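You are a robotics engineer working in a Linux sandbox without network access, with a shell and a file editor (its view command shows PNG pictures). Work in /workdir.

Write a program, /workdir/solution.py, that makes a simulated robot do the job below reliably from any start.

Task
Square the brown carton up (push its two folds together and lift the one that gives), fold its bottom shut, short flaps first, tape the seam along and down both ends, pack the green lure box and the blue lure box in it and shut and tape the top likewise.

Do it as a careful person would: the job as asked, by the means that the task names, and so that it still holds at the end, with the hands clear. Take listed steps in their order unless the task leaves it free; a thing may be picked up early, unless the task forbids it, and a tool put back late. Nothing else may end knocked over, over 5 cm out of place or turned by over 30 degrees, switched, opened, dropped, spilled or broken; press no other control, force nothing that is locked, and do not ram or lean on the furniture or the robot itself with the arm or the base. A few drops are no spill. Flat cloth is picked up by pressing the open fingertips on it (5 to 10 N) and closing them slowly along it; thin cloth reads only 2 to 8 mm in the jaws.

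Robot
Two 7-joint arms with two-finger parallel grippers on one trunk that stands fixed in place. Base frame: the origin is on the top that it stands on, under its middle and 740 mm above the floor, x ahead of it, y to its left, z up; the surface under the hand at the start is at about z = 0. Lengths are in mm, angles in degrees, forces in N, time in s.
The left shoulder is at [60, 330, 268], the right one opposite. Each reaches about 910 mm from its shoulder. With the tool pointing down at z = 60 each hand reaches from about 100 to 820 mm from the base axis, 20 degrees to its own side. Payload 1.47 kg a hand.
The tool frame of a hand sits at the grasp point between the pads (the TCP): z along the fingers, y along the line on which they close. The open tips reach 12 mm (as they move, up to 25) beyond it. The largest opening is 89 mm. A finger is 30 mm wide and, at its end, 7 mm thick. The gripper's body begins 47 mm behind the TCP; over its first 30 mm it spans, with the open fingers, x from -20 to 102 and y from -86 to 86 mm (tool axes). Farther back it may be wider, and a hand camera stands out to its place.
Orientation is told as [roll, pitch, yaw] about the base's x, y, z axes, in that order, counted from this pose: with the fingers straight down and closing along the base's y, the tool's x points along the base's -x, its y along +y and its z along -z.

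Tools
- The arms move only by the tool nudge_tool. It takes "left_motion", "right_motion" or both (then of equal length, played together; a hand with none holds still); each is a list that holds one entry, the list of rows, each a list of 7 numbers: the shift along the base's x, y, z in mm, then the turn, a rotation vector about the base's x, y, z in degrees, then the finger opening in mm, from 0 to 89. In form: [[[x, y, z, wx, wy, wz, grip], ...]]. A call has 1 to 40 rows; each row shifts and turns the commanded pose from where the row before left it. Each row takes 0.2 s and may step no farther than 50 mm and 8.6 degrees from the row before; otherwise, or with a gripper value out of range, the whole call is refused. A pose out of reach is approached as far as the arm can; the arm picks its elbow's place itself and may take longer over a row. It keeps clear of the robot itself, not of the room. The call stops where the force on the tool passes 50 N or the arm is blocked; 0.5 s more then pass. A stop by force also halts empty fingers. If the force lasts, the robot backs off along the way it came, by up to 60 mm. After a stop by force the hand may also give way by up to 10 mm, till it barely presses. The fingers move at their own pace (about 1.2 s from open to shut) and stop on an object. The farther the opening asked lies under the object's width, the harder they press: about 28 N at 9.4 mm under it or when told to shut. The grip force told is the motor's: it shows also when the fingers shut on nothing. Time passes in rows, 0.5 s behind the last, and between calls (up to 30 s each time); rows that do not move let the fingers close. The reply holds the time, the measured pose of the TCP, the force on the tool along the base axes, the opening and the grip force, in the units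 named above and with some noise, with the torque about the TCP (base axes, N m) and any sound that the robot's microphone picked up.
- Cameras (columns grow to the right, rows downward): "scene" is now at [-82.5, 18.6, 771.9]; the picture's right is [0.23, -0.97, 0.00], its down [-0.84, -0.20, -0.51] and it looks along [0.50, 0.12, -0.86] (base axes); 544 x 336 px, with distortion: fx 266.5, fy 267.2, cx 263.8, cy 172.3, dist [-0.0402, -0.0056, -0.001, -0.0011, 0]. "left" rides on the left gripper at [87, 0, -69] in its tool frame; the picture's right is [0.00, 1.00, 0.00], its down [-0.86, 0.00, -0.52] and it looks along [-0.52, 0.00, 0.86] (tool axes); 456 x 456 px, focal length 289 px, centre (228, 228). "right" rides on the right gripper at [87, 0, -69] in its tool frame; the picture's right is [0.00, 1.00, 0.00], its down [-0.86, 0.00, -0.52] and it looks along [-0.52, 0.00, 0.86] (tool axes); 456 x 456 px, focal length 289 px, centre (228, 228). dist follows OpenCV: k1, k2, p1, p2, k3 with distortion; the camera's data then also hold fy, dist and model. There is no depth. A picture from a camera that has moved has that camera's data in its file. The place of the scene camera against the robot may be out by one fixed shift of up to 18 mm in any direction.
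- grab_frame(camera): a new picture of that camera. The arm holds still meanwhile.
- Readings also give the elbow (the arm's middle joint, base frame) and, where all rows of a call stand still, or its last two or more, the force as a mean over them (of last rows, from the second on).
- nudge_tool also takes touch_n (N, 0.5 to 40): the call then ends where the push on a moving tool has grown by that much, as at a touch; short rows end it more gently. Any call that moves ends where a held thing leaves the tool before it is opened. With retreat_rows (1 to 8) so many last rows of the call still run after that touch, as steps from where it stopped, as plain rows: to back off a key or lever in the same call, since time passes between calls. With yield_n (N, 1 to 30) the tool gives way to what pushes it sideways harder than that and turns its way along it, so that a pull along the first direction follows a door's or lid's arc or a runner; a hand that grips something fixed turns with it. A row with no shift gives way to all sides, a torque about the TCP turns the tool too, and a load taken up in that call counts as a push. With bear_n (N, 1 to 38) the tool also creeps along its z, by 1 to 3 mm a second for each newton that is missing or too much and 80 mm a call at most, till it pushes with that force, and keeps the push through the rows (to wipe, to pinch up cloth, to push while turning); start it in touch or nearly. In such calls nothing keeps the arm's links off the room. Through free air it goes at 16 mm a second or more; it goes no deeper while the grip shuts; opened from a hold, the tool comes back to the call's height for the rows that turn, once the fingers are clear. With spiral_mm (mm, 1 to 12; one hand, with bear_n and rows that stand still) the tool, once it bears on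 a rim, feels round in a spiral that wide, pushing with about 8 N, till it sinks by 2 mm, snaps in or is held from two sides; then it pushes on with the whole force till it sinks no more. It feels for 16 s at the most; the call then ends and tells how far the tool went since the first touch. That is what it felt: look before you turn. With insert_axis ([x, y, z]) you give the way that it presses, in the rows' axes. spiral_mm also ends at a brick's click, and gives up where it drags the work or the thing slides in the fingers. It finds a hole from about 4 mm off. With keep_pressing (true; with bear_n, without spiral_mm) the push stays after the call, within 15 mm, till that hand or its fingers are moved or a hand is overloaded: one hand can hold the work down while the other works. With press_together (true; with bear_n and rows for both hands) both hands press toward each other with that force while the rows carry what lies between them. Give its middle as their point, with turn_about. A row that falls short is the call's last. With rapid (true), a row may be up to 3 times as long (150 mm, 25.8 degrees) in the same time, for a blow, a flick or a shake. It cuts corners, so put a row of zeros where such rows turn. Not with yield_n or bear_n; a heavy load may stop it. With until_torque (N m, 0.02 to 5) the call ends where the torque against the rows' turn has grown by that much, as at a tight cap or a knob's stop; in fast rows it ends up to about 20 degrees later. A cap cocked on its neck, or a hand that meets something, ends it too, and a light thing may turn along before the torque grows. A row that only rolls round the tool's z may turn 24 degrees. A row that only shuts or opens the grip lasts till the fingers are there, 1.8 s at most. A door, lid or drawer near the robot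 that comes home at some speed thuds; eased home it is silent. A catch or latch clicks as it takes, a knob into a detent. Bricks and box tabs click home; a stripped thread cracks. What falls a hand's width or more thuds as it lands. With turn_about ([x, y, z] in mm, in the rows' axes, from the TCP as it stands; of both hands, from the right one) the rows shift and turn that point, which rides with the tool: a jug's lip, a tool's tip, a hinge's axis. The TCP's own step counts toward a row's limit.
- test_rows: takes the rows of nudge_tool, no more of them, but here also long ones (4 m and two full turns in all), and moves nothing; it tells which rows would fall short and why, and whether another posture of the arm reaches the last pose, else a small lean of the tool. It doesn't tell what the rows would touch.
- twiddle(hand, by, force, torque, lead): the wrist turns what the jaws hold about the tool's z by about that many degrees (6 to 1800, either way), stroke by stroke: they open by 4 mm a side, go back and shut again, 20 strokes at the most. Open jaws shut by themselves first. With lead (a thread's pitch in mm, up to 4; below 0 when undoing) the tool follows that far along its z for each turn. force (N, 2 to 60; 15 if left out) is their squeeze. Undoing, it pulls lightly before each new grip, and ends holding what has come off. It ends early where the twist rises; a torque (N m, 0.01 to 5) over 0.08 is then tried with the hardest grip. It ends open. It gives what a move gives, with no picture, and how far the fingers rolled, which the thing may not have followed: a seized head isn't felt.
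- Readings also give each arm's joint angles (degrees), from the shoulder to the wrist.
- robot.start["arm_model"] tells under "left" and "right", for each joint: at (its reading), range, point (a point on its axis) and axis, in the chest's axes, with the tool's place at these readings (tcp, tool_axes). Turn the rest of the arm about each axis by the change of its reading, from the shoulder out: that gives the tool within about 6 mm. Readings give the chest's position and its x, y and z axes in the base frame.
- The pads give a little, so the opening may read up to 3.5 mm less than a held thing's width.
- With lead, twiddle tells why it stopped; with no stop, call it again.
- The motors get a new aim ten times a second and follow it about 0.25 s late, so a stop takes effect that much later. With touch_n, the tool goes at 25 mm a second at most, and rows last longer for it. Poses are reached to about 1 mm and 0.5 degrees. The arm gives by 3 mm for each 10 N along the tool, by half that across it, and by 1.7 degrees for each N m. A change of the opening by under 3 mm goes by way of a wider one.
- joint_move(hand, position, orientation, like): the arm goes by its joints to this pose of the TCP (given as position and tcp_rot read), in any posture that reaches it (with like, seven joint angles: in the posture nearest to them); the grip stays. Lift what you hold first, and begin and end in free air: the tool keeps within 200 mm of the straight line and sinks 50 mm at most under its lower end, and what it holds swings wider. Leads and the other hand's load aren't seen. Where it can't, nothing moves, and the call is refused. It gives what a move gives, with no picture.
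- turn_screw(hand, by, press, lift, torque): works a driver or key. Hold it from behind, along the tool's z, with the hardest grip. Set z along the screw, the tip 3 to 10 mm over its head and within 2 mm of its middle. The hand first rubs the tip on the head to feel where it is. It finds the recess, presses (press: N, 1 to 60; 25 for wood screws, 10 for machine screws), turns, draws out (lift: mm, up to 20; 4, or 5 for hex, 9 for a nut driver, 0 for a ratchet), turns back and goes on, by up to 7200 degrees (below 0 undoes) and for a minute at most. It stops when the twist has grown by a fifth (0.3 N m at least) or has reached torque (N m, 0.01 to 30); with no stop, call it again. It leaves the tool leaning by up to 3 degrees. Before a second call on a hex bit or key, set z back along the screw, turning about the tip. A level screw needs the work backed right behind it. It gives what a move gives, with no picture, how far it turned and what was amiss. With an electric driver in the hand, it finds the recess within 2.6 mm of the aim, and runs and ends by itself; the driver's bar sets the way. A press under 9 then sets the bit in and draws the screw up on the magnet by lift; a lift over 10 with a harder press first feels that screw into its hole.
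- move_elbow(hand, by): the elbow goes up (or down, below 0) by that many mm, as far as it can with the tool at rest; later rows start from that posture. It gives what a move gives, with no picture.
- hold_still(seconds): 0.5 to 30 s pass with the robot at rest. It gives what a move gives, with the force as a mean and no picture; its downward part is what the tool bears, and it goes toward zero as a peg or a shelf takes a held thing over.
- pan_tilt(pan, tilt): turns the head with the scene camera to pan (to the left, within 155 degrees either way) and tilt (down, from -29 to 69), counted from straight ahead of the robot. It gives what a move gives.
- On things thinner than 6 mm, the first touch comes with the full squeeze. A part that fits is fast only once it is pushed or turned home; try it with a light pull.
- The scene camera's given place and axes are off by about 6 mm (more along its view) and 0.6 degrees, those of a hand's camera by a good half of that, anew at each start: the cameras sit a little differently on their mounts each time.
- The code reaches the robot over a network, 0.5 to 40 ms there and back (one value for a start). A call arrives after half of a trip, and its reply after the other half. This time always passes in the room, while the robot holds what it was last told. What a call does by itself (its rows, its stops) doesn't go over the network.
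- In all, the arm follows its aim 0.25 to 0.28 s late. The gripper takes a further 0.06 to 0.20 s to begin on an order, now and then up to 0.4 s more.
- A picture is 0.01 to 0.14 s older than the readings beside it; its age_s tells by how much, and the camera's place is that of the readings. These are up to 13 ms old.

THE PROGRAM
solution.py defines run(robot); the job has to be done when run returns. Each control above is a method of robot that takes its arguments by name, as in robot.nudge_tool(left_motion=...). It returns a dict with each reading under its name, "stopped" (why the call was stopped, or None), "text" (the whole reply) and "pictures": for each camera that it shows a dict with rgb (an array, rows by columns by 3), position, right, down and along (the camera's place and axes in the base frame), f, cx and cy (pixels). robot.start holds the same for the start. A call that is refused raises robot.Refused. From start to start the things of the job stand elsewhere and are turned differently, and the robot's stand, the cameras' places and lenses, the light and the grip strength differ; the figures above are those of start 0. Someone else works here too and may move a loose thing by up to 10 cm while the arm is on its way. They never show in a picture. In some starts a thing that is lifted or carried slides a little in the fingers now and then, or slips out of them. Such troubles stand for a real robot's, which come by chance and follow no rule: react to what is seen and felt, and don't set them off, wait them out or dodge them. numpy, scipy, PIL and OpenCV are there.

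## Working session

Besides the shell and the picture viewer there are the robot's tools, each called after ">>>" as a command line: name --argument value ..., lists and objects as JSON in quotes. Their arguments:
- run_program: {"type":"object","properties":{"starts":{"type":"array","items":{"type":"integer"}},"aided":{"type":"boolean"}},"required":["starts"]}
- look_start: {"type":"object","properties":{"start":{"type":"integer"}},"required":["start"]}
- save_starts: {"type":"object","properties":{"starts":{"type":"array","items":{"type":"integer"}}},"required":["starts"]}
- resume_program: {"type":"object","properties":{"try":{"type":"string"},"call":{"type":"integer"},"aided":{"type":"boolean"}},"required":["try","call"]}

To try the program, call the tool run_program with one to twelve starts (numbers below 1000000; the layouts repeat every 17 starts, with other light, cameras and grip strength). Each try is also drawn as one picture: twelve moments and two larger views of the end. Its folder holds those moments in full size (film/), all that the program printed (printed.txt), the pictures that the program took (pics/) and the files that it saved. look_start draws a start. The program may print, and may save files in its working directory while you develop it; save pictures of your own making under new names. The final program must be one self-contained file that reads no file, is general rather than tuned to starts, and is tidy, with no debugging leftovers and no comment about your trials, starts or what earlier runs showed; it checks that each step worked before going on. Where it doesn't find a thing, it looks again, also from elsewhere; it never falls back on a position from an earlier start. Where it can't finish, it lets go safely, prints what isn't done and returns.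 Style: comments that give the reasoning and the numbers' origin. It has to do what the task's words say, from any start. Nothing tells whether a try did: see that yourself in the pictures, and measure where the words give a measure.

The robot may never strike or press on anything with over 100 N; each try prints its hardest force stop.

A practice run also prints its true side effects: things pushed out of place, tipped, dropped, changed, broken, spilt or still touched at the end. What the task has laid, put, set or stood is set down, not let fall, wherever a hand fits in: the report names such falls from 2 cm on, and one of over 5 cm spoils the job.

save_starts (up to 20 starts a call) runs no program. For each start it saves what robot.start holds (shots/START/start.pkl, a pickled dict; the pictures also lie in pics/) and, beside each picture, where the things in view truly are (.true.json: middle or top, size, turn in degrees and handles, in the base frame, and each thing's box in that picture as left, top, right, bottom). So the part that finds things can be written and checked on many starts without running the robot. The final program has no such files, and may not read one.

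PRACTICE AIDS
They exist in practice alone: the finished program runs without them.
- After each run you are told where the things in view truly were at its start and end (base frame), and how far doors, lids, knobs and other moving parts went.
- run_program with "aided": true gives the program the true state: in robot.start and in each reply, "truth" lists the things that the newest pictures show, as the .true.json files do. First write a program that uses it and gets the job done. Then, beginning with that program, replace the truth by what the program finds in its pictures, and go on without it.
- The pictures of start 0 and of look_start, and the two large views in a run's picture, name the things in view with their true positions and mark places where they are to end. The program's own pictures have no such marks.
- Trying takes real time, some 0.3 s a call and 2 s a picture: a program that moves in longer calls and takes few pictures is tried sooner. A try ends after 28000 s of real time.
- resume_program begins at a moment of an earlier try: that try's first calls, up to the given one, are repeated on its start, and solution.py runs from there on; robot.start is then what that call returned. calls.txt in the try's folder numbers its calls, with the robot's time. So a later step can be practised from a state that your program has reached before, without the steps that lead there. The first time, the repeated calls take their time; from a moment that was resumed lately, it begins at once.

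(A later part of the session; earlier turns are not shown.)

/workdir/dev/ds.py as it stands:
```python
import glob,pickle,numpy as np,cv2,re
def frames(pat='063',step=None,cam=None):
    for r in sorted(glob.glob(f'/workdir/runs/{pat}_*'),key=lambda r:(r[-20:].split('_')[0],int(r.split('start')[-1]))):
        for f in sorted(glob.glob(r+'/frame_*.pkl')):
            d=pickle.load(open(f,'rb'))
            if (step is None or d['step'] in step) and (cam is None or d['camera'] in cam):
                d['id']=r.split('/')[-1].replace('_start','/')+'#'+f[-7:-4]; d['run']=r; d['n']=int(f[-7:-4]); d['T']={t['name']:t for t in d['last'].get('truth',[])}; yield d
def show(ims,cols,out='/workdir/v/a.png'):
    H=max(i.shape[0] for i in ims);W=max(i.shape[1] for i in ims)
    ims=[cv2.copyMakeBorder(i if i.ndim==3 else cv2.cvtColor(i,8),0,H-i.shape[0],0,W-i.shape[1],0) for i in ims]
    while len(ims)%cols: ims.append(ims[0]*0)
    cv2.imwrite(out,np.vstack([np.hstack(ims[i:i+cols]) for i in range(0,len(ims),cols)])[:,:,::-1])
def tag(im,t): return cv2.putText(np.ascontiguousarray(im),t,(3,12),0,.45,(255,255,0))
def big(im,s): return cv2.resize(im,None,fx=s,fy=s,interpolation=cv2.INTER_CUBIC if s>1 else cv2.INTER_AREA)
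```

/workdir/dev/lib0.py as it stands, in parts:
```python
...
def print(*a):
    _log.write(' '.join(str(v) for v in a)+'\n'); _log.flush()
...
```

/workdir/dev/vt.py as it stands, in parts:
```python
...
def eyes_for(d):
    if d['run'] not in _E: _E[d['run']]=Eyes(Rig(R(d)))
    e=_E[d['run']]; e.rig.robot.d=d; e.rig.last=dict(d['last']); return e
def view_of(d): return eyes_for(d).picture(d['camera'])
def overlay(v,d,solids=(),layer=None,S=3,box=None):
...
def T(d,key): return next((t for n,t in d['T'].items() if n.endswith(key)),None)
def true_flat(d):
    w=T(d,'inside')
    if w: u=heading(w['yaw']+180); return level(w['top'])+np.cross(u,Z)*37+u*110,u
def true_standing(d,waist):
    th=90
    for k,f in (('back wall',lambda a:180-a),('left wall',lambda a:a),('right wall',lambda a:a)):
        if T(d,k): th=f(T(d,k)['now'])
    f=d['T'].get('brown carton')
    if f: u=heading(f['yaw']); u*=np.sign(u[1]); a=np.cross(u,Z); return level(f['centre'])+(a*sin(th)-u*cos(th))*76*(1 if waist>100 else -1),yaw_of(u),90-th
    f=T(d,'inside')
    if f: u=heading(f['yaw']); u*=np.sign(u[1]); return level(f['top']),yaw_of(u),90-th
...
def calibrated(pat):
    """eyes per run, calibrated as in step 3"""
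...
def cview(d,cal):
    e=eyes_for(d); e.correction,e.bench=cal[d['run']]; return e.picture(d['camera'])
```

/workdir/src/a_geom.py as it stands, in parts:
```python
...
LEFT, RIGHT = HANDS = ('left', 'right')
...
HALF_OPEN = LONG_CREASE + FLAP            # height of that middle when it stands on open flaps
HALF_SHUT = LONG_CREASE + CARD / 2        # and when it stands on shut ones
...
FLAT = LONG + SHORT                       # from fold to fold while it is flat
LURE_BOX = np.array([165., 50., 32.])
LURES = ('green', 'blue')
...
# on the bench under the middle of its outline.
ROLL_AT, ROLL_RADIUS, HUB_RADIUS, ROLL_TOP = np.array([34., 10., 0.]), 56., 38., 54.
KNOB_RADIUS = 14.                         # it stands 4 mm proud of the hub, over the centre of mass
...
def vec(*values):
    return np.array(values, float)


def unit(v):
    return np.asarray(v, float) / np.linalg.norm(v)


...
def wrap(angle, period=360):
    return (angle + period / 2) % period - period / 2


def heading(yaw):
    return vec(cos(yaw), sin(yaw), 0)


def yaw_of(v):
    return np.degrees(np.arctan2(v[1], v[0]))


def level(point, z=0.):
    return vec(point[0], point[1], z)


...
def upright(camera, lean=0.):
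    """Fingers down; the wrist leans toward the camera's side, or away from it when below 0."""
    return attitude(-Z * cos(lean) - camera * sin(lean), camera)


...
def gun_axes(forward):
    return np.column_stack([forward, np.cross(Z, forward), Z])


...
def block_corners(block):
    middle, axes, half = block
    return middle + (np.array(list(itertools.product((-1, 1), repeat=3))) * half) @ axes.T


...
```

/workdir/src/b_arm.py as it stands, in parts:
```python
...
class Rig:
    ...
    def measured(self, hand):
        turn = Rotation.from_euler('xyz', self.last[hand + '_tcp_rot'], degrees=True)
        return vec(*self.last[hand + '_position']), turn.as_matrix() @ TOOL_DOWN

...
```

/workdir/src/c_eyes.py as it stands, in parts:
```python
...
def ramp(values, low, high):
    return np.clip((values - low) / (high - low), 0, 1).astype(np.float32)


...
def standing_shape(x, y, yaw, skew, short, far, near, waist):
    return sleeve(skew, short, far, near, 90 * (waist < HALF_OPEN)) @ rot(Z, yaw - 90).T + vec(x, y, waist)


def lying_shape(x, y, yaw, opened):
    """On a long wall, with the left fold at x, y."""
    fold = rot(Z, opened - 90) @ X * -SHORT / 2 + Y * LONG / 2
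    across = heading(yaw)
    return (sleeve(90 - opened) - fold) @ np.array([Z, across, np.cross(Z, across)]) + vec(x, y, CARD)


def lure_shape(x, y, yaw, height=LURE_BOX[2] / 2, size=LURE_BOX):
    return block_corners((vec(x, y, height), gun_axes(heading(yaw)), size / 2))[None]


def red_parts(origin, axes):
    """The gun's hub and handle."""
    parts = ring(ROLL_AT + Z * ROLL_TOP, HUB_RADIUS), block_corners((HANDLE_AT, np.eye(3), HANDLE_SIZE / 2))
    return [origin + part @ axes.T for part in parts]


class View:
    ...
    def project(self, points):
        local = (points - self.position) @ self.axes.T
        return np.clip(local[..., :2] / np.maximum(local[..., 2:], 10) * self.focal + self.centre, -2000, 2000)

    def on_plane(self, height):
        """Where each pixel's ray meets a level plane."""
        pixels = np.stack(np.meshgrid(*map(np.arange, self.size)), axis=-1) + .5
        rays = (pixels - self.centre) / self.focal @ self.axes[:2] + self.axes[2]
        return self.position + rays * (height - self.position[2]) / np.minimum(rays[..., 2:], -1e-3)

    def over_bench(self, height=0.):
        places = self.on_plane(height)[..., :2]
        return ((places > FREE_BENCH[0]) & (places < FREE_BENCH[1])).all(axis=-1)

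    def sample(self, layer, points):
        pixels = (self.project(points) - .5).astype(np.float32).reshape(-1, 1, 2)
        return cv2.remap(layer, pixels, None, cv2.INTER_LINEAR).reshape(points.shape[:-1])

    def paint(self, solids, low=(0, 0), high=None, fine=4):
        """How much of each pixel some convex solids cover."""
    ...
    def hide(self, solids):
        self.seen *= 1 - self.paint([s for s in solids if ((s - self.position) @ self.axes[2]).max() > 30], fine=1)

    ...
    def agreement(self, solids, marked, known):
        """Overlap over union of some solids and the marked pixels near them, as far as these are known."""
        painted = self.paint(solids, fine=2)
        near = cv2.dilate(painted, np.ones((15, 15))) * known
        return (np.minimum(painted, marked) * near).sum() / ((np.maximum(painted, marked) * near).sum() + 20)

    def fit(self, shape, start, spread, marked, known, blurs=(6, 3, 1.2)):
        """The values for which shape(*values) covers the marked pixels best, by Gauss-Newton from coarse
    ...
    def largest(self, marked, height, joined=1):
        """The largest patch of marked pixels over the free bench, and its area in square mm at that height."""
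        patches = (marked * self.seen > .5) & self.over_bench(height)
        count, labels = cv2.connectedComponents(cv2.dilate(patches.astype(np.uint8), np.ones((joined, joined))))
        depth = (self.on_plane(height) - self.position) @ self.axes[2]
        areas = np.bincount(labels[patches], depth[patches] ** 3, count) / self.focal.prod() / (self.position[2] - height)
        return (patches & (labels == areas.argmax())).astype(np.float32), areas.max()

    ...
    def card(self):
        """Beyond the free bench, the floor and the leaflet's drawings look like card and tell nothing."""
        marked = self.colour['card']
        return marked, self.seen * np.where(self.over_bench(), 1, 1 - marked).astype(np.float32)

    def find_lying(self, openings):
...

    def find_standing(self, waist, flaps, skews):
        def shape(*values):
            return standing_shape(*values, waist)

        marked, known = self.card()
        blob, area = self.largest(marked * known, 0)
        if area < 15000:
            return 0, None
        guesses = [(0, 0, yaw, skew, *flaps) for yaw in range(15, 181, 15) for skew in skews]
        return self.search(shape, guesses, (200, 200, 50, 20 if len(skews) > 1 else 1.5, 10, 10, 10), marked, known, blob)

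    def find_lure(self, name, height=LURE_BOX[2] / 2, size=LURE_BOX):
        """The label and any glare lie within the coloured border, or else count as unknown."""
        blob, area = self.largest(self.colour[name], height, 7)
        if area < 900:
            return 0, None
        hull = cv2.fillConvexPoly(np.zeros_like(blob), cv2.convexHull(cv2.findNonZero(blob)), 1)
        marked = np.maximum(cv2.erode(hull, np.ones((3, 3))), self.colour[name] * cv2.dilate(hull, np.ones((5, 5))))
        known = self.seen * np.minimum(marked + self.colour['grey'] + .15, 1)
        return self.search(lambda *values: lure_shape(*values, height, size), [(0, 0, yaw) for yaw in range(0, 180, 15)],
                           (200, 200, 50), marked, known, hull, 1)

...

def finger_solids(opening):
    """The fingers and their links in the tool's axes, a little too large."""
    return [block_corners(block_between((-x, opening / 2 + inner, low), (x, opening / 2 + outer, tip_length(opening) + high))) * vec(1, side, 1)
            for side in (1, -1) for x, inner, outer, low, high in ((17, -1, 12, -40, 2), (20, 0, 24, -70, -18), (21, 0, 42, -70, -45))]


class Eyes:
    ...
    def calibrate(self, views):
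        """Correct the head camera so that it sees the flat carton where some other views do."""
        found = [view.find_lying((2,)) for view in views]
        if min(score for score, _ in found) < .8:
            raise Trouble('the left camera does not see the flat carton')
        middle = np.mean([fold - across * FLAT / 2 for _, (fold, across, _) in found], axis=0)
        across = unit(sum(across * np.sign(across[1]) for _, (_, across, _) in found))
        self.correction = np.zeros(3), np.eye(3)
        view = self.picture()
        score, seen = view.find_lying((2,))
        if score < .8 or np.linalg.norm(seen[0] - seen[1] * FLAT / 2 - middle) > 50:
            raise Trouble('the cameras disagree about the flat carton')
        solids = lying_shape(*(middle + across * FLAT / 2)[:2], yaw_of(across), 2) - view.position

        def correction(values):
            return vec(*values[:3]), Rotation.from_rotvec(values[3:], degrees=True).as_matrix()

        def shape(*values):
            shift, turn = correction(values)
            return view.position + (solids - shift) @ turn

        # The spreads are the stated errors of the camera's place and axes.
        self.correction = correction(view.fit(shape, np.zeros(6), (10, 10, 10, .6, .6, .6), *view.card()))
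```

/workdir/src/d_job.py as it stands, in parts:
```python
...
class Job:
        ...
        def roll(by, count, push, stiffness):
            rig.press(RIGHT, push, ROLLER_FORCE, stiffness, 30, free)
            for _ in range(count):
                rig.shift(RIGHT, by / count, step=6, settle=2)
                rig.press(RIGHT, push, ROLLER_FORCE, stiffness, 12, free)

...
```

View /workdir/v/a.png

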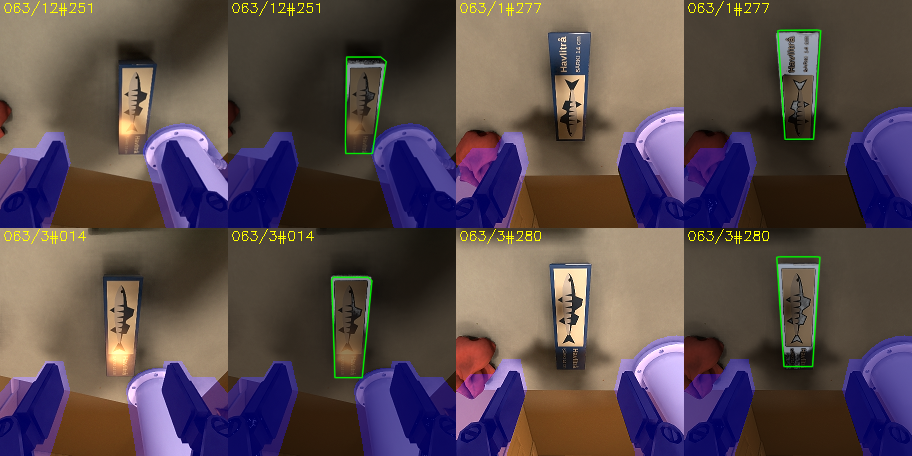

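```bash
cd /workdir; python3 - <<'E'
s=open('src/c_eyes.py').read()
a=s.index("    def find_lure("); b=s.index("def finger_solids")
s=s[:a]+'''    def lure_near(self, place, yaws, reach):
        """Glare washes a lure box's colour out, so it is found by the straight edges of its top.

        Tells the share of its rim that shows an edge, its middle and its direction."""
        length, width = (LURE_BOX[:2] / 4).astype(int) * 2      # in cells of 2 mm
        u, v = np.meshgrid(*[2. * np.arange(-side // 2 - reach // 2, side // 2 + reach // 2 + 1) for side in (length, width)])
        best = []
        for yaw in yaws:
            axes = gun_axes(heading(yaw))
            grid = level(place, LURE_BOX[2]) + u[..., None] * axes[:, 0] + v[..., None] * axes[:, 1]
            light, seen = self.sample(self.light, grid), self.sample(self.seen, grid)
            shares = []
            for way, window in ((0, (length - 4, 1)), (1, (1, width - 4))):
                # The label's edge lies 2 cells within the box's, and may stand in for it.
                slope = np.abs(np.gradient(cv2.blur(light, (9, 1) if way == 0 else (1, 9)), axis=way))
                edge = cv2.GaussianBlur(ramp(slope, .015, .09) * seen + .3 * (1 - seen), (0, 0), 1)
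                edge, apart = cv2.blur(edge, window), (width, length)[way] // 2
                shares.append(np.sqrt(np.roll(edge, apart, way) * np.roll(edge, -apart, way)))
            share = (.65 * shares[0] + .35 * shares[1])[width // 2:-width // 2, length // 2:-length // 2]
            row, column = np.unravel_index(share.argmax(), share.shape)
            best.append((share.max(), level(grid[row + width // 2, column + length // 2]), axes[:, 0]))
        return max(best, key=lambda found: found[0])

    def find_lure(self, name):
        blob, area = self.largest(self.colour[name], LURE_BOX[2], 3)
        if area < 500:
            return 0, None, None
        seed = np.average(self.on_plane(LURE_BOX[2]).reshape(-1, 3), 0, blob.ravel())
        _, middle, along = self.lure_near(seed, range(0, 180, 5), 70)
        return self.lure_near(middle, yaw_of(along) + np.arange(-4, 5), 8)

    def find_gun(self):
        """The hub is a round red patch; the handle may point any way from there."""
        def shape(x, y, yaw):
            axes = gun_axes(heading(yaw))
            return red_parts(vec(x, y, 0) - axes @ ROLL_AT, axes)

        marked, places = self.colour['red'], self.on_plane(ROLL_TOP)
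        depth = cv2.distanceTransform(((marked > .5) & self.over_bench(ROLL_TOP)).astype(np.uint8), cv2.DIST_L2, 5)
        radius = depth * ((places - self.position) @ self.axes[2]) / self.focal[0]
        hubs = (depth == cv2.dilate(depth, np.ones((9, 9)))) & (radius > HUB_RADIUS / 2) & (places[..., 1] < -100)
        count, _, _, pixels = cv2.connectedComponentsWithStats(cv2.dilate(hubs.astype(np.uint8), np.ones((5, 5))))
        best = 0, None, None
        for column, row in pixels[1:].round().astype(int):
            x, y, _ = places[row, column]
            yaw = max(range(0, 360, 6), key=lambda yaw: (self.paint(shape(x, y, yaw)[1:], fine=1) * marked).sum())
            x, y, yaw = self.fit(shape, (x, y, yaw), (50, 50, 30), marked, self.seen, (3, 1.2))
            found = self.agreement(shape(x, y, yaw), marked, self.seen), vec(x, y, 0) - gun_axes(heading(yaw)) @ ROLL_AT, heading(yaw)
            best = max(best, found, key=lambda found: found[0])
        return best


'''+s[b:]
s=s.replace('''        pixels = (self.project(points) - .5).astype(np.float32).reshape(-1, 1, 2)
        return cv2.remap(layer, pixels, None, cv2.INTER_LINEAR).reshape(points.shape[:-1])''','''        """A layer's values at a grid of points."""
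        return cv2.remap(layer, (self.project(points) - .5).astype(np.float32), None, cv2.INTER_LINEAR)''')
s=s.replace('''        marked = self.colour['card']
        return marked,''','''        # Mixed pixels lean to the brighter bench, which moves an outline in by half a pixel.
        marked = (self.colour['card'] + cv2.dilate(self.colour['card'], cv2.getStructuringElement(cv2.MORPH_CROSS, (3, 3)))) / 2
        return marked,''')
a=s.index("def lure_shape"); b=s.index("def red_parts")
s=s[:a]+s[b:]
open('src/c_eyes.py','w').write(s)
E
cd dev; rm /tmp/cal_*; cat > t3.py <<'E'
from vt import *
cal=calibrated('063')
for r,(c,b) in cal.items(): print(r[-2:],c[0],f'{c[0]@vec(.47,0,-.88):.0f}',end='; ')
print()
seen=set(); rs=np.random.RandomState(0)
for d in frames('063',step=(0,1,11,12)):
    k=(d['run'],d['step'],d['camera'])
    if k in seen and d['step']!=1: continue
    seen.add(k)
    if d['step']==0 and (d['camera']!='scene' or d['n']>5): continue
    out=[]
    v=None
    for name in LURES:
        t=T(d,name+' lure box')
        if not t or t['centre'][2]>20: continue
        if d['camera']!='scene' and np.linalg.norm(vec(*d['last'][d['camera']+'_position'])[:2]-t['centre'][:2])>70: continue
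        if d['camera']=='scene' and d['step'] in(1,12): continue
        v=v or cview(d,cal); t0=time.process_time()
        s,m,a=v.find_lure(name) if d['camera']=='scene' else v.lure_near(vec(*t['centre'])+rs.uniform(-10,10,3),t['yaw']+rs.uniform(-3,3)+np.arange(-14,15,2),40)
        out.append(f"{name[0]} none" if m is None else f"{name[0]} {s:.2f} {np.round(m[:2]-t['centre'][:2]).astype(int)} {wrap(yaw_of(a)-t['yaw'],180):.0f}")
    if out: print(d['id'][4:],d['camera'][0],*out,end=' | ')
print(time.process_time()-t0)
E
python3 t3.py
```

```text
10 [-12.3   9.8   8.5] -13; 11 [-3.2  4.8 11.5] -12; 12 [ 0.9  5.3 12.6] -11; t0 [-9.2 -9.6 -0.3] -4; t1 [-3.4 -3.4 14.6] -14; t2 [-12.5   8.5  11. ] -16; t3 [-5.9  4.5  8.6] -10; t4 [-1.5  1.8 13.4] -12; t5 [-3.4 -3.8 10.8] -11; t6 [-21.4  -3.    6.9] -16; t8 [7.7 8.7 2.2] 2; t9 [-13.3   6.6  12.4] -17; 
10#004 s g 0.05 [ 85 -37] -16 b 0.11 [ 36 -78] 24 | 10#014 r g 0.91 [ 6 -3] -2 | 11#004 s g 0.09 [-108  -34] 27 b 0.29 [26 35] -34 | 11#014 r g 0.90 [0 0] 0 | 11#247 s g 0.05 [-82 -45] 2 b 0.27 [24 36] -34 | 11#251 r g 0.89 [-1  2] 0 | 12#005 s g 0.81 [-10   8] -3 b 0.19 [-24  20] 70 | 12#015 l g 0.85 [0 5] 2 | 12#231 s g 0.19 [-115    4] 1 b 0.19 [-56  34] 69 | 12#235 l g 0.89 [0 4] -2 | 12#251 r b 0.80 [0 2] 4 | 0#005 s g 0.02 [93 47] -11 b 0.29 [-7 18] 27 | 0#016 r b 0.72 [ 1 -5] -1 | 0#034 r g 0.87 [ 7 -2] 2 | 0#267 s g 0.36 [ 22 -54] 1 b 0.08 [15 26] 4 | 0#272 r g 0.83 [ 3 -1] -1 | 0#287 l b nan [ 13 -31] -13 | 1#005 s g 0.13 [ 5 65] 57 b 0.05 [-54 -71] -24 | 1#015 l b 0.76 [5 0] 1 | 1#242 s g 0.19 [-35 -28] 56 b 0.30 [ 13 -99] -86 | 1#247 l g 0.80 [ 5 -3] -0 | 1#277 l b 0.81 [2 3] -0 | 2#004 s g 0.00 [ 21 -86] -23 b nan [-38  55] 27 | 2#015 r b 0.70 [ 0 -4] -4 | 2#033 r g 0.85 [ 2 -3] 0 | 2#248 s g 0.33 [-25   1] -26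 b 0.19 [-73 -53] 88 | 2#253 r g 0.88 [-1  5] 2 | 3#004 s g 0.16 [ 4 58] -27 b 0.21 [-50  25] 67 | 3#014 r b 0.71 [ 2 -2] -0 | 3#032 r g 0.83 [-6 -5] -0 | 3#260 s g 0.34 [-26   5] -26 b 0.18 [-61 -26] -86 | 3#265 r g 0.91 [6 4] 1 | 3#280 l b nan [-30 -10] -16 | 4#004 s g 0.02 [79 16] 16 b 0.32 [ 75 -43] -11 | 4#014 r g 0.91 [7 0] -1 | 4#235 s g 0.30 [-39 -19] -21 b 0.35 [72  7] -10 | 4#239 l g nan [ 33 -16] -16 | 5#004 s g 0.00 [30 99] -82 b 0.13 [-28 -53] -48 | 5#014 r g 0.86 [-3  3] -1 | 5#235 s g 0.26 [49  5] -34 b 0.18 [-83 -91] -48 | 5#240 r g 0.91 [0 4] 0 | 5#256 r b 0.79 [ 3 -1] 1 | 6#004 s g 0.01 [-69  44] -7 b 0.78 [-8  2] -4 | 6#014 l g 0.90 [-3 -3] 1 | 6#242 s g 0.02 [-93  22] -4 b 0.47 [-85  18] -90 | 6#247 r g 0.94 [-5  0] 0 | 6#263 r b 0.77 [-3 -3] -2 | 8#004 s g 0.00 [ 18 -71] -6 b 0.55 [ 12 -46] -37 | 8#015 r b 0.84 [3 0] -1 | 8#033 l g 0.87 [-6  1] -1 | 8#259 s g 0.09 [  4 -81] -64 b 0.26 [15 32] -26 | 8#263 l g nan [37 -6] -13 | 8#279 r b 0.84 [-2  2] -3 | 9#004 s g 0.00 [54 45] -5 b 0.43 [ -31 -122] 72 | 9#014 r g 0.87 [ 5 -4] -0 | 9#245 s g 0.21 [-28  -5] -56 b 0.14 [-38 -49] -53 | 9#250 r g 0.81 [5 0] -1 | 0.02924689100000677<string>:757: RuntimeWarning: invalid value encountered in sqrt
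```

```bash
cd /workdir; python3 - <<'E'
s=open('src/c_eyes.py').read()
s=s.replace("edge, apart = cv2.blur(edge, window), (width, length)[way] // 2","edge, apart = cv2.blur(edge, window) + 1e-3, (width, length)[way] // 2")
open('src/c_eyes.py','w').write(s)
E
cd dev; python3 t3.py | tail -1
```

```text
10#004 s g 0.90 [1 3] -2 b 0.67 [4 2] -2 | 10#014 r g 0.91 [ 6 -3] -2 | 11#004 s g 0.81 [-8  8] 1 b 0.89 [-5 11] -2 | 11#014 r g 0.90 [0 0] 0 | 11#247 s g 0.85 [-9  7] 2 b 0.89 [-3  9] 0 | 11#251 r g 0.89 [-1  2] 0 | 12#005 s g 0.85 [-1  5] 0 b 0.76 [-3  7] 1 | 12#015 l g 0.85 [0 5] 2 | 12#231 s g 0.84 [-9  5] 0 b 0.77 [-3  8] 1 | 12#235 l g 0.89 [0 4] -2 | 12#251 r b 0.81 [0 2] 4 | 0#005 s g 0.94 [2 2] 0 b 0.76 [-5  5] 2 | 0#016 r b 0.73 [ 1 -5] -1 | 0#034 r g 0.91 [ 7 -2] -0 | 0#267 s g 0.92 [-1  0] 0 b 0.81 [-5  5] 2 | 0#272 r g 0.83 [ 3 -1] -1 | 0#287 l b 0.82 [ 2 -2] 1 | 1#005 s g 0.76 [-12  -1] -0 b 0.90 [-1  2] -1 | 1#015 l b 0.78 [2 2] -3 | 1#242 s g 0.79 [-13  -3] 1 b 0.89 [1 0] 0 | 1#247 l g 0.80 [ 5 -3] -0 | 1#277 l b 0.82 [2 3] -0 | 2#004 s g 0.93 [-4  1] 0 b 0.89 [0 3] -2 | 2#015 r b 0.70 [ 0 -4] -4 | 2#033 r g 0.85 [ 2 -3] 0 | 2#248 s g 0.69 [-4  4] -2 b 0.81 [-17   1] 0 | 2#253 r g 0.88 [-1  5] 2 | 3#004 s g 0.87 [-2  1] 0 b 0.87 [-1  7] 0 | 3#014 r b 0.71 [ 2 -2] -0 | 3#032 r g 0.83 [-6 -5] -0 | 3#260 s g 0.71 [-3  9] -3 b 0.86 [2 7] 0 | 3#265 r g 0.91 [6 4] 1 | 3#280 l b 0.85 [0 8] -0 | 4#004 s g 0.92 [1 2] -2 b 0.86 [0 2] 1 | 4#014 r g 0.91 [7 0] -1 | 4#235 s g 0.92 [1 2] 1 b 0.80 [-1  5] -2 | 4#239 l g 0.83 [1 0] -0 | 5#004 s g 0.85 [3 6] 0 b 0.82 [-3  4] 0 | 5#014 r g 0.86 [-3  3] -1 | 5#235 s g 0.70 [-1  5] 0 b 0.82 [-2  4] 0 | 5#240 r g 0.91 [0 4] 0 | 5#256 r b 0.79 [ 3 -1] 1 | 6#004 s g 0.91 [-7 -2] 0 b 0.89 [-9  3] 1 | 6#014 l g 0.90 [-3 -3] 1 |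 6#242 s g 0.74 [-8 -4] -1 b 0.89 [-9  3] 1 | 6#247 r g 0.94 [-5  0] 0 | 6#263 r b 0.78 [-4 -4] 0 | 8#004 s g 0.89 [-2  2] -2 b 0.87 [2 8] -1 | 8#015 r b 0.85 [3 0] -1 | 8#033 l g 0.87 [-6  1] -1 | 8#259 s g 0.82 [-1  4] -1 b 0.87 [ 1 11] -1 | 8#263 l g 0.84 [-2 -3] 1 | 8#279 r b 0.87 [-2  2] -1 | 9#004 s g 0.92 [-1 -1] 2 b 0.83 [-5  5] 1 | 9#014 r g 0.87 [ 5 -4] -0 | 9#245 s g 0.87 [-3  3] 2 b 0.84 [-6  4] 1 | 9#250 r g 0.81 [5 0] -1 | 0.029463221000000317
```

```bash
cd /workdir/dev; cat > t5.py <<'E'
from vt import *
cal=calibrated('063')
P=np.vstack(lying_shape(0,0,90,2)); print(P.min(0),P.max(0))
res={'left':[],'scene':[]}; seen=set()
for d in frames('063',step=(3,)):
    if d['camera']=='scene' and d['run'] in seen: continue
    seen.add(d['run'])
    v=view_of(d); s,(f,u,_)=v.find_lying((2,)); m=f-u*185
    sh=lambda x,y,yaw,a,b:[block_corners((vec(x,y,6),gun_axes(heading(yaw)),vec(a/2,b/2,6)))]
    r=v.fit(sh,(m[0],m[1],yaw_of(u),370,238),(20,20,5,30,30),*v.card()); res[d['camera']].append(r[3:])
for k,r in res.items(): print(k,np.mean(r,0),np.std(r,0))
E
python3 t5.py
```

```text
[-119.3 -370.     0. ] [119.3   0.1  13.2]
left [365.8 237.2] [4.4 2.9]
scene [364.9 232.4] [2.6 2.2]
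```

```bash
cd /workdir; python3 - <<'E'
s=open('src/c_eyes.py').read()
s=s.replace('''            return vec(*values[:3]), Rotation.from_rotvec(values[3:], degrees=True).as_matrix()''','''            return values[:2] @ view.axes[:2], Rotation.from_rotvec(values[2:], degrees=True).as_matrix()''')
s=s.replace('''        # The spreads are the stated errors of the camera's place and axes.
        self.correction = correction(view.fit(shape, np.zeros(6), (10, 10, 10, .6, .6, .6), *view.card()))''','''        # The spreads are the stated errors of the camera's place and axes. Along its view, an error hardly tells.
        self.correction = correction(view.fit(shape, np.zeros(5), (10, 10, .6, .6, .6), *view.card()))''')
s=s.replace('''    def find_standing(self, waist, flaps, skews):''','''    def find_standing(self, waist, flaps, play, skews):
        """flaps are the expected folds of the upper short, far and near flaps; play, how far these may be off."""''')
s=s.replace("1.5, 10, 10, 10), marked","1.5, *play), marked")
open('src/c_eyes.py','w').write(s)
E
cd dev; rm /tmp/cal_*; cat > t2.py <<'E'
from vt import *
cal=calibrated('063')
seen=set(); res={}
for d in frames('063',step=(6,7,8,9,10,11,13,14),cam=('scene',)):
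    k=(d['run'],d['step'])
    if k in seen: continue
    waist=HALF_OPEN if d['step']<=10 else HALF_SHUT
    tr=true_standing(d,waist)
    if tr is None or 'brown carton' not in d['T']: continue
    if d['step'] in(9,14) and T(d,'tape gun') and T(d,'tape gun')['centre'][2]<35 : continue
    seen.add(k)
    v=cview(d,cal)
    flaps={6:(0,0,0),7:(0,0,0),8:(87,0,0),9:(87,45,45),10:(90,90,90),11:(0,0,0),13:(0,0,0),14:(87,45,45)}[d['step']]
    if d['step']>=13: v.hide([block_corners((vec(*tr[0][:2],40),np.eye(3),vec(60,85,34)))])
    s,r=v.find_standing(waist,flaps,(1,4,4) if d['step'] in(9,14) else (.5,.5,.5),(-45,-25,0,25,45) if d['step']==6 else (0,))
    res.setdefault(d['step'],[]).append([s*100,*(r[:2]-tr[0][:2]),wrap(r[2]-tr[1],180),r[3]-tr[2],*r[4:]])
for k,r in res.items(): print(k,len(r),np.mean(r,0),np.std(r,0),np.min(r,0)[:5],np.max(r,0)[:5])
E
python3 t2.py; python3 t3.py | tail -1 | tr '|' '\n' | grep ' s ' | tr '\n' '|'
```

```text
6 11 [91.9 -0.4  3.8  0.4  1.3  0.8  0.4 -1.2] [1.5 1.9 2.1 0.3 0.4 0.5 0.5 0.9] [89.3 -4.1  0.6 -0.2  0.7] [95.5  2.3  7.9  0.9  1.9]
7 11 [93.7  0.1  3.4  0.3  0.8  0.7  0.3 -1.2] [1.1 1.6 2.4 0.4 0.6 0.6 0.3 1.2] [92.3 -2.1 -0.2 -0.4 -0.2] [96.3  2.6  7.3  0.8  1.7]
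8 11 [93.3  0.7  3.7 -0.1  0.  87.   0.3 -0.7] [1.3 1.7 1.6 0.4 0.3 0.  0.4 0.8] [90.8 -1.5  0.1 -0.9 -0.7] [95.9  3.3  5.8  0.9  0.5]
9 11 [94.4 -0.3  3.7  0.  -0.1 87.  42.9 51.9] [0.8 1.8 1.5 0.4 0.6 0.  4.7 5.5] [93.3 -3.3  0.7 -0.7 -1.2] [96.2  2.   5.9  0.5  0.5]
10 11 [94.1  0.8  3.4 -0.1  0.1 90.  90.  90. ] [1.5 2.1 1.8 0.5 0.3 0.  0.  0. ] [91.8 -2.2 -0.1 -1.  -0.4] [96.6  3.9  6.3  1.   0.5]
11 9 [87.  11.1 -1.5  6.3 -1.7  0.6  0.9  0. ] [11.9 36.2  6.7 17.6  3.7  0.9  2.6  0. ] [ 54.8  -6.4 -19.8  -0.3 -12.2] [ 95.7 113.1   3.2  56.    0.5]
13 7 [88.9 -2.1 -0.6  0.9 -0.1  0.9  0.7  0. ] [6.9 2.1 2.  2.3 0.7 0.7 1.5 0. ] [72.4 -5.5 -5.  -0.5 -0.9] [94.5  1.1  1.5  6.5  1.2]
14 6 [89.  -2.3 -0.2 -0.1 -1.8 87.  45.5 47. ] [2.  1.4 1.9 0.4 0.7 0.  4.1 2.8] [86.7 -4.4 -2.6 -0.8 -2.8] [92.3 -0.1  2.8  0.6 -1. ]
10#004 s g 0.92 [ 0 -4] -1 b 0.62 [-5 -2] 1 | 11#004 s g 0.82 [-7  7] 0 b 0.87 [-7  3] -3 | 11#247 s g 0.87 [-10   0] -1 b 0.86 [-7  4] -2 | 12#005 s g 0.78 [-5 -5] 2 b 0.72 [-1  0] 1 | 12#231 s g 0.89 [-8  6] 0 b 0.74 [-2  1] 0 | 0#005 s g 0.94 [1 1] -1 b 0.78 [ 1 -1] 2 | 0#267 s g 0.93 [-1 -2] 0 b 0.79 [-8  3] 2 | 1#005 s g 0.77 [-4 -1] 7 b 0.89 [-1 -1] 0 | 1#242 s g 0.77 [-3  0] 7 b 0.89 [ 0 -5] -1 | 2#004 s g 0.91 [-2  1] -1 b 0.85 [-4 -2] -1 | 2#248 s g 0.87 [-4  2] -2 b 0.84 [-2 -6] -1 | 3#004 s g 0.85 [-5  6] -6 b 0.85 [0 2] 1 | 3#260 s g 0.86 [-3  7] -1 b 0.82 [1 4] 0 | 4#004 s g 0.93 [-1 -2] 1 b 0.83 [ 2 -1] 0 | 4#235 s g 0.91 [ 2 -1] 0 b 0.91 [ 78 -66] 17 | 5#004 s g 0.85 [-16   1] 1 b 0.77 [-2 -3] -1 | 5#235 s g 0.73 [-1  6] -2 b 0.77 [-2 -3] -1 | 6#004 s g 0.89 [-5  0] 1 b 0.85 [-7 -7] 0 | 6#242 s g 0.90 [-4 -4] 0 b 0.86 [-6 -7] 0 | 8#004 s g 0.89 [-2  3] -2 b 0.87 [2 9] -1 | 8#259 s g 0.83 [-2  5] -1 b 0.87 [ 1 12] -1 | 9#004 s g 0.92 [-3 -5] 0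 b 0.76 [-5 -2] 1 | 9#245 s g 0.89 [-4 -1] 0 b 0.79 [-8 -3] 1 |
```

```bash
cd /workdir; python3 - <<'E'
s=open('src/c_eyes.py').read()
a=s.index("        solids = lying_shape(*(middle"); 
s=s[:a]+'''        solids = lying_shape(*(middle + across * FLAT / 2)[:2], yaw_of(across), 2) - middle

        def correction(values):
            return values[:2] @ view.axes[:2], Rotation.from_rotvec(values[2:5], degrees=True).as_matrix()

        def shape(*values):
            shift, turn = correction(values)
            return view.position + (middle + solids * (1 + values[5]) - view.position - shift) @ turn

        # The spreads are the stated errors of the camera's place and axes. The outline's size is left
        # free, for it tells more about the picture's blur than about the camera's distance.
        self.correction = correction(view.fit(shape, np.zeros(6), (10, 10, .6, .6, .6, .03), *view.card()))
'''
open('src/c_eyes.py','w').write(s)
E
cd dev; rm /tmp/cal_*; python3 t2.py; python3 t3.py | tail -1 | tr '|' '\n' | grep ' s ' | tr '\n' '|'; cat > t5.py <<'E'
from vt import *
cal=calibrated('063')
ims=[]
for d in frames('063',step=(3,7,11,13),cam=('scene',)):
    if d['id'] not in('063/10#044','063/4#235','063/1#242','063/5#087','063/1#288','063/5#268'): continue
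    v=cview(d,cal)
    if d['step']==3: f,u=true_flat(d); s=lying_shape(f[0],f[1],yaw_of(u),2)
    else: w=HALF_OPEN if d['step']==7 else HALF_SHUT; m,yaw,sk=true_standing(d,w); s=standing_shape(m[0],m[1],yaw,sk,0,0,0,w)
    ims.append(overlay(v,d,s,None,2,(110,70,370,260)))
show(ims,3)
E
python3 t5.py
```

```text
6 11 [92.5  1.8 -1.   0.5  1.4  1.1  0.3 -0.5] [1.4 1.6 2.6 0.3 0.4 0.6 0.4 0.6] [89.5 -0.6 -6.  -0.2  0.7] [95.6  4.1  2.3  0.9  2.3]
7 11 [94.2  1.6 -1.5  0.4  1.2  0.9  0.   0.2] [1.  1.5 2.8 0.4 0.6 0.7 0.2 0.7] [92.7 -0.5 -6.4 -0.4  0.5] [96.2  3.8  1.2  1.2  2.3]
8 11 [93.5  2.2  0.   0.  -0.1 87.   0.   0.2] [1.3 1.5 2.  0.4 0.3 0.  0.3 0.5] [90.7  0.1 -4.1 -0.9 -0.7] [96.   4.5  3.2  0.8  0.3]
9 11 [94.5  0.8 -0.  -0.1 -0.5 87.  41.6 51.1] [0.8 1.6 2.  0.5 0.6 0.  5.2 4.2] [93.8 -1.3 -3.5 -1.  -1.7] [96.3  3.3  3.6  0.4  0.4]
10 11 [94.2  2.  -0.  -0.   0.1 90.  90.  90. ] [1.5 1.9 2.1 0.5 0.3 0.  0.  0. ] [91.8 -0.6 -4.4 -0.8 -0.3] [96.8  4.8  3.6  1.1  0.6]
11 9 [86.9 10.3 -1.2 -3.9 -0.3  0.9  0.9  0. ] [12.8 31.1  3.3 11.2  0.5  1.   2.5  0. ] [ 52.   -4.5  -5.5 -35.6  -1. ] [95.7 98.1  7.2  0.5  0.5]
13 7 [88.2 -0.6 -3.4  2.3  0.   1.1  0.4  0. ] [8.9 1.8 3.2 5.5 0.8 0.6 0.9 0. ] [ 66.6  -4.3 -10.1  -0.3  -0.9] [94.4  2.   0.1 15.8  1.7]
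14 6 [89.1 -1.6 -1.7 -0.1 -1.9 87.  49.6 46.2] [2.  1.4 2.2 0.4 0.5 0.  2.9 1.5] [86.5 -3.3 -5.4 -0.8 -2.7] [92.3  0.7  0.6  0.4 -1.3]
10#004 s g 0.90 [ 2 -3] 0 b 0.67 [-2  0] -1 | 11#004 s g 0.83 [-6  5] 1 b 0.88 [-4  5] -2 | 11#247 s g 0.86 [-3  4] 2 b 0.88 [-1  1] 1 | 12#005 s g 0.80 [-8  4] -3 b 0.76 [0 3] 0 | 12#231 s g 0.84 [-7  2] 0 b 0.76 [0 3] 2 | 0#005 s g 0.95 [2 0] 0 b 0.80 [-5  2] 0 | 0#267 s g 0.93 [ 0 -2] 0 b 0.79 [-7  3] 2 | 1#005 s g 0.78 [-3 -3] 7 b 0.89 [ 1 -2] -1 | 1#242 s g 0.77 [-2 -1] 7 b 0.89 [2 0] -1 | 2#004 s g 0.89 [-1 -1] 1 b 0.86 [ 0 -1] 0 | 2#248 s g 0.70 [ 1 -3] 0 b 0.84 [ 1 -8] -1 | 3#004 s g 0.88 [-2 -2] -1 b 0.88 [1 4] 1 | 3#260 s g 0.72 [-1  6] -2 b 0.86 [3 3] 0 | 4#004 s g 0.92 [ 0 -5] 1 b 0.85 [ 2 -3] 0 | 4#235 s g 0.92 [ 3 -3] 1 b 0.90 [ 78 -66] 17 | 5#004 s g 0.85 [-14   1] -1 b 0.79 [-1 -3] -1 | 5#235 s g 0.69 [3 0] 1 b 0.80 [-2 -2] 0 | 6#004 s g 0.89 [-3 -3] 2 b 0.89 [-7 -4] 2 | 6#242 s g 0.72 [-8 -6] -1 b 0.88 [-5 -3] 2 | 8#004 s g 0.90 [-2  3] -2 b 0.87 [2 9] -1 | 8#259 s g 0.82 [-2  5] -1 b 0.87 [ 1 12] -1 | 9#004 s g 0.93 [-1 -4] 1 b 0.80 [-4 -4] 0 | 9#245 s g 0.88 [-1 -2] 1 b 0.80 [-6 -3] 1 |
```

View /workdir/v/a.png

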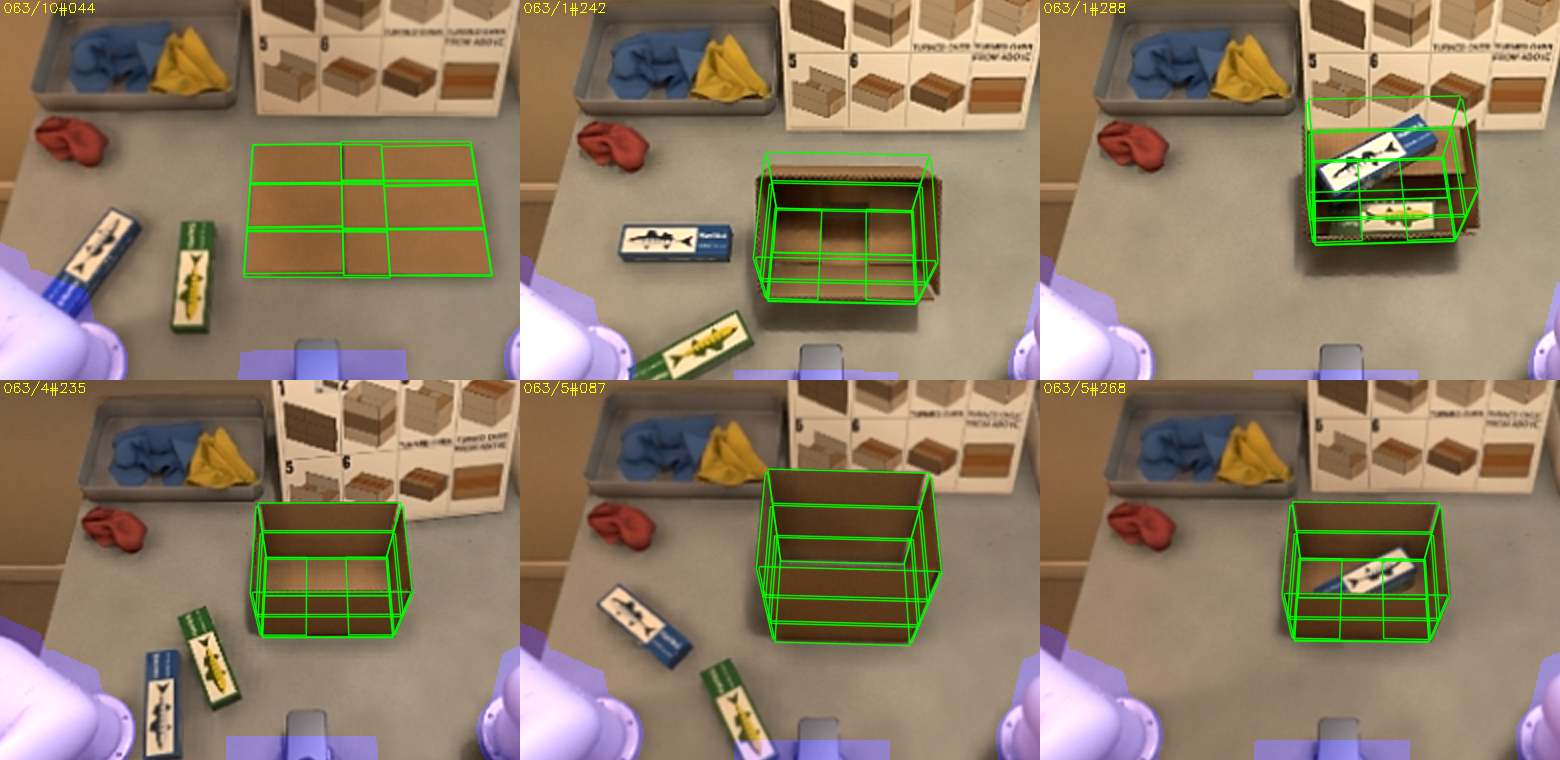

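```bash
cd /workdir; python3 - <<'E'
s=open('src/c_eyes.py').read()
s=s.replace('''        u, v = np.meshgrid(*[2. * np.arange(-side // 2 - reach // 2, side // 2 + reach // 2 + 1) for side in (length, width)])''','''        u, v = np.meshgrid(*[2. * np.arange(-half, half + 1) for half in (vec(length, width) + reach) // 2])''')
s=s.replace("range(0, 180, 5), 70)","range(0, 180, 5), (66, 20))").replace("np.arange(-4, 5), 8)","np.arange(-4, 5), (8, 8))")
s=s.replace('''        Tells the share of its rim that shows an edge, its middle and its direction."""''','''        reach is how far off the place it may lie, along and across itself. Tells the share of
        its rim that shows an edge, its middle and its direction."""''')
open('src/c_eyes.py','w').write(s)
E
cd dev; sed -i 's/np.arange(-14,15,2),40)/np.arange(-14,15,2),(40,30))/' t3.py; python3 t3.py | tail -1 | tr '|' '\n' | grep '^ 4#' | tr '\n' '|'; cat > t4.py <<'E'
from vt import *
cal=calibrated('063'); res={}; seen=set()
for d in frames('063',step=(0,9)):
    t=T(d,'tape gun')
    if not t or t['centre'][2]>35 or d['camera']=='left': continue
    kind='scene' if d['camera']=='scene' else 'rest' if d['last']['right_position'][2]>200 else 'close'
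    k=(d['run'],kind,tuple(np.round(vec(*d['last']['right_position'])/30)))
    if k in seen: continue
    seen.add(k)
    v=cview(d,cal); t0=time.process_time()
    s,o,f=v.find_gun()
    if o is None: print(d['id'],kind,'none'); continue
    r=[s*100,*((o-t['centre'])@gun_axes(heading(t['yaw'])))[:2],wrap(yaw_of(f)-t['yaw']),time.process_time()-t0]
    if s<.7 or abs(r[3])>3: print(d['id'],kind,np.array(r))
    else: res.setdefault(kind,[]).append(r)
for k,r in res.items(): print(k,len(r),np.mean(r,0),np.std(r,0),np.min(r,0),np.max(r,0))
E
python3 t4.py
```

```text
 4#004 s g 0.92 [ 0 -5] 1 b 0.85 [ 2 -3] 0 | 4#014 r g 0.91 [7 0] -1 | 4#235 s g 0.92 [ 3 -3] 1 b 0.77 [ 3 -2] 3 | 4#239 l g 0.83 [1 0] -0 |063/10#004 scene [  43.7  197.  -171.7   67.8    0.2]
063/12#005 scene [  44.2  227.5 -139.4   73.9    0.1]
063/0#005 scene [  44.2  183.6 -195.6   56.     0.1]
063/1#005 scene [  41.2  133.5 -133.8  -61.9    0.1]
063/2#004 scene [  44.7  192.9 -206.2   64.6    0.1]
063/3#004 scene [ 82.1   4.1  24.3 -45.8   0.1]
063/4#004 scene [  45.   136.6 -202.1   58.3    0.1]
063/5#004 scene [  44.1  202.2 -212.    64.8    0.1]
063/6#004 scene [  44.7  251.7 -121.4   87.6    0.1]
063/8#004 scene [  44.8  256.6 -145.9   83.7    0.1]
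063/9#004 scene [ 43.1 183.  -85.3 -42.5   0.2]
rest 20 [82.2  3.  -0.3  0.2  0.1] [3.3 2.3 2.6 0.4 0. ] [76.1 -0.4 -4.5 -0.6  0. ] [87.2  7.8  4.6  0.7  0.1]
scene 2 [78.6  3.7 -0.4 -1.8  0.2] [0.6 0.5 0.  0.3 0. ] [78.   3.2 -0.4 -2.1  0.2] [79.2  4.2 -0.4 -1.5  0.2]
close 16 [89.7  3.7 -0.3  0.   0.1] [4.4 2.7 2.2 0.4 0. ] [79.  -0.2 -5.  -1.1  0. ] [94.2  9.7  3.6  0.9  0.1]
```

```bash
cd /workdir; sed -i 's/ROLL_AT, ROLL_RADIUS, HUB_RADIUS, ROLL_TOP = np.array(\[34., 10., 0.\])/ROLL_AT, ROLL_RADIUS, HUB_RADIUS, ROLL_TOP = np.array([37., 10., 0.])/' src/a_geom.py; cd dev; cat >> vt.py <<'E'
def true_held(d,rig):
    t=T(d,'tape gun')
    if not t or 'handles' not in t: return None
    tcp,R=rig.measured(RIGHT); c=R.T@(vec(*t['centre'])-tcp)
    h=R.T@(vec(*t['handles'][0])-tcp); a=unit((c-h)*vec(1,0,1)); b=upright(X,-40).T[:,1]; A=np.column_stack([a,b,np.cross(a,b)])
    return c-A@vec(0,0,29),A
E
cat > t5.py <<'E'
from vt import *
cal=calibrated('063'); ims=[]
for d in frames('063',step=(9,),cam=('right',)):
    if d['run'][-2:] not in('10','t0','t2','t5','t9','t3'): continue
    t=T(d,'tape gun')
    if not t or t['centre'][2]<40: continue
    v=cview(d,cal); rig=eyes_for(d).rig; h=true_held(d,rig)
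    if h is None: continue
    tcp,R=rig.measured(RIGHT)
    ims.append(overlay(v,d,red_parts(tcp+R@h[0],R@h[1]),None,1)); ims.append(overlay(v,d,(),v.colour['red'],1))
show(ims[:24],6)
E
python3 t5.py
```

```text
(no output)
```

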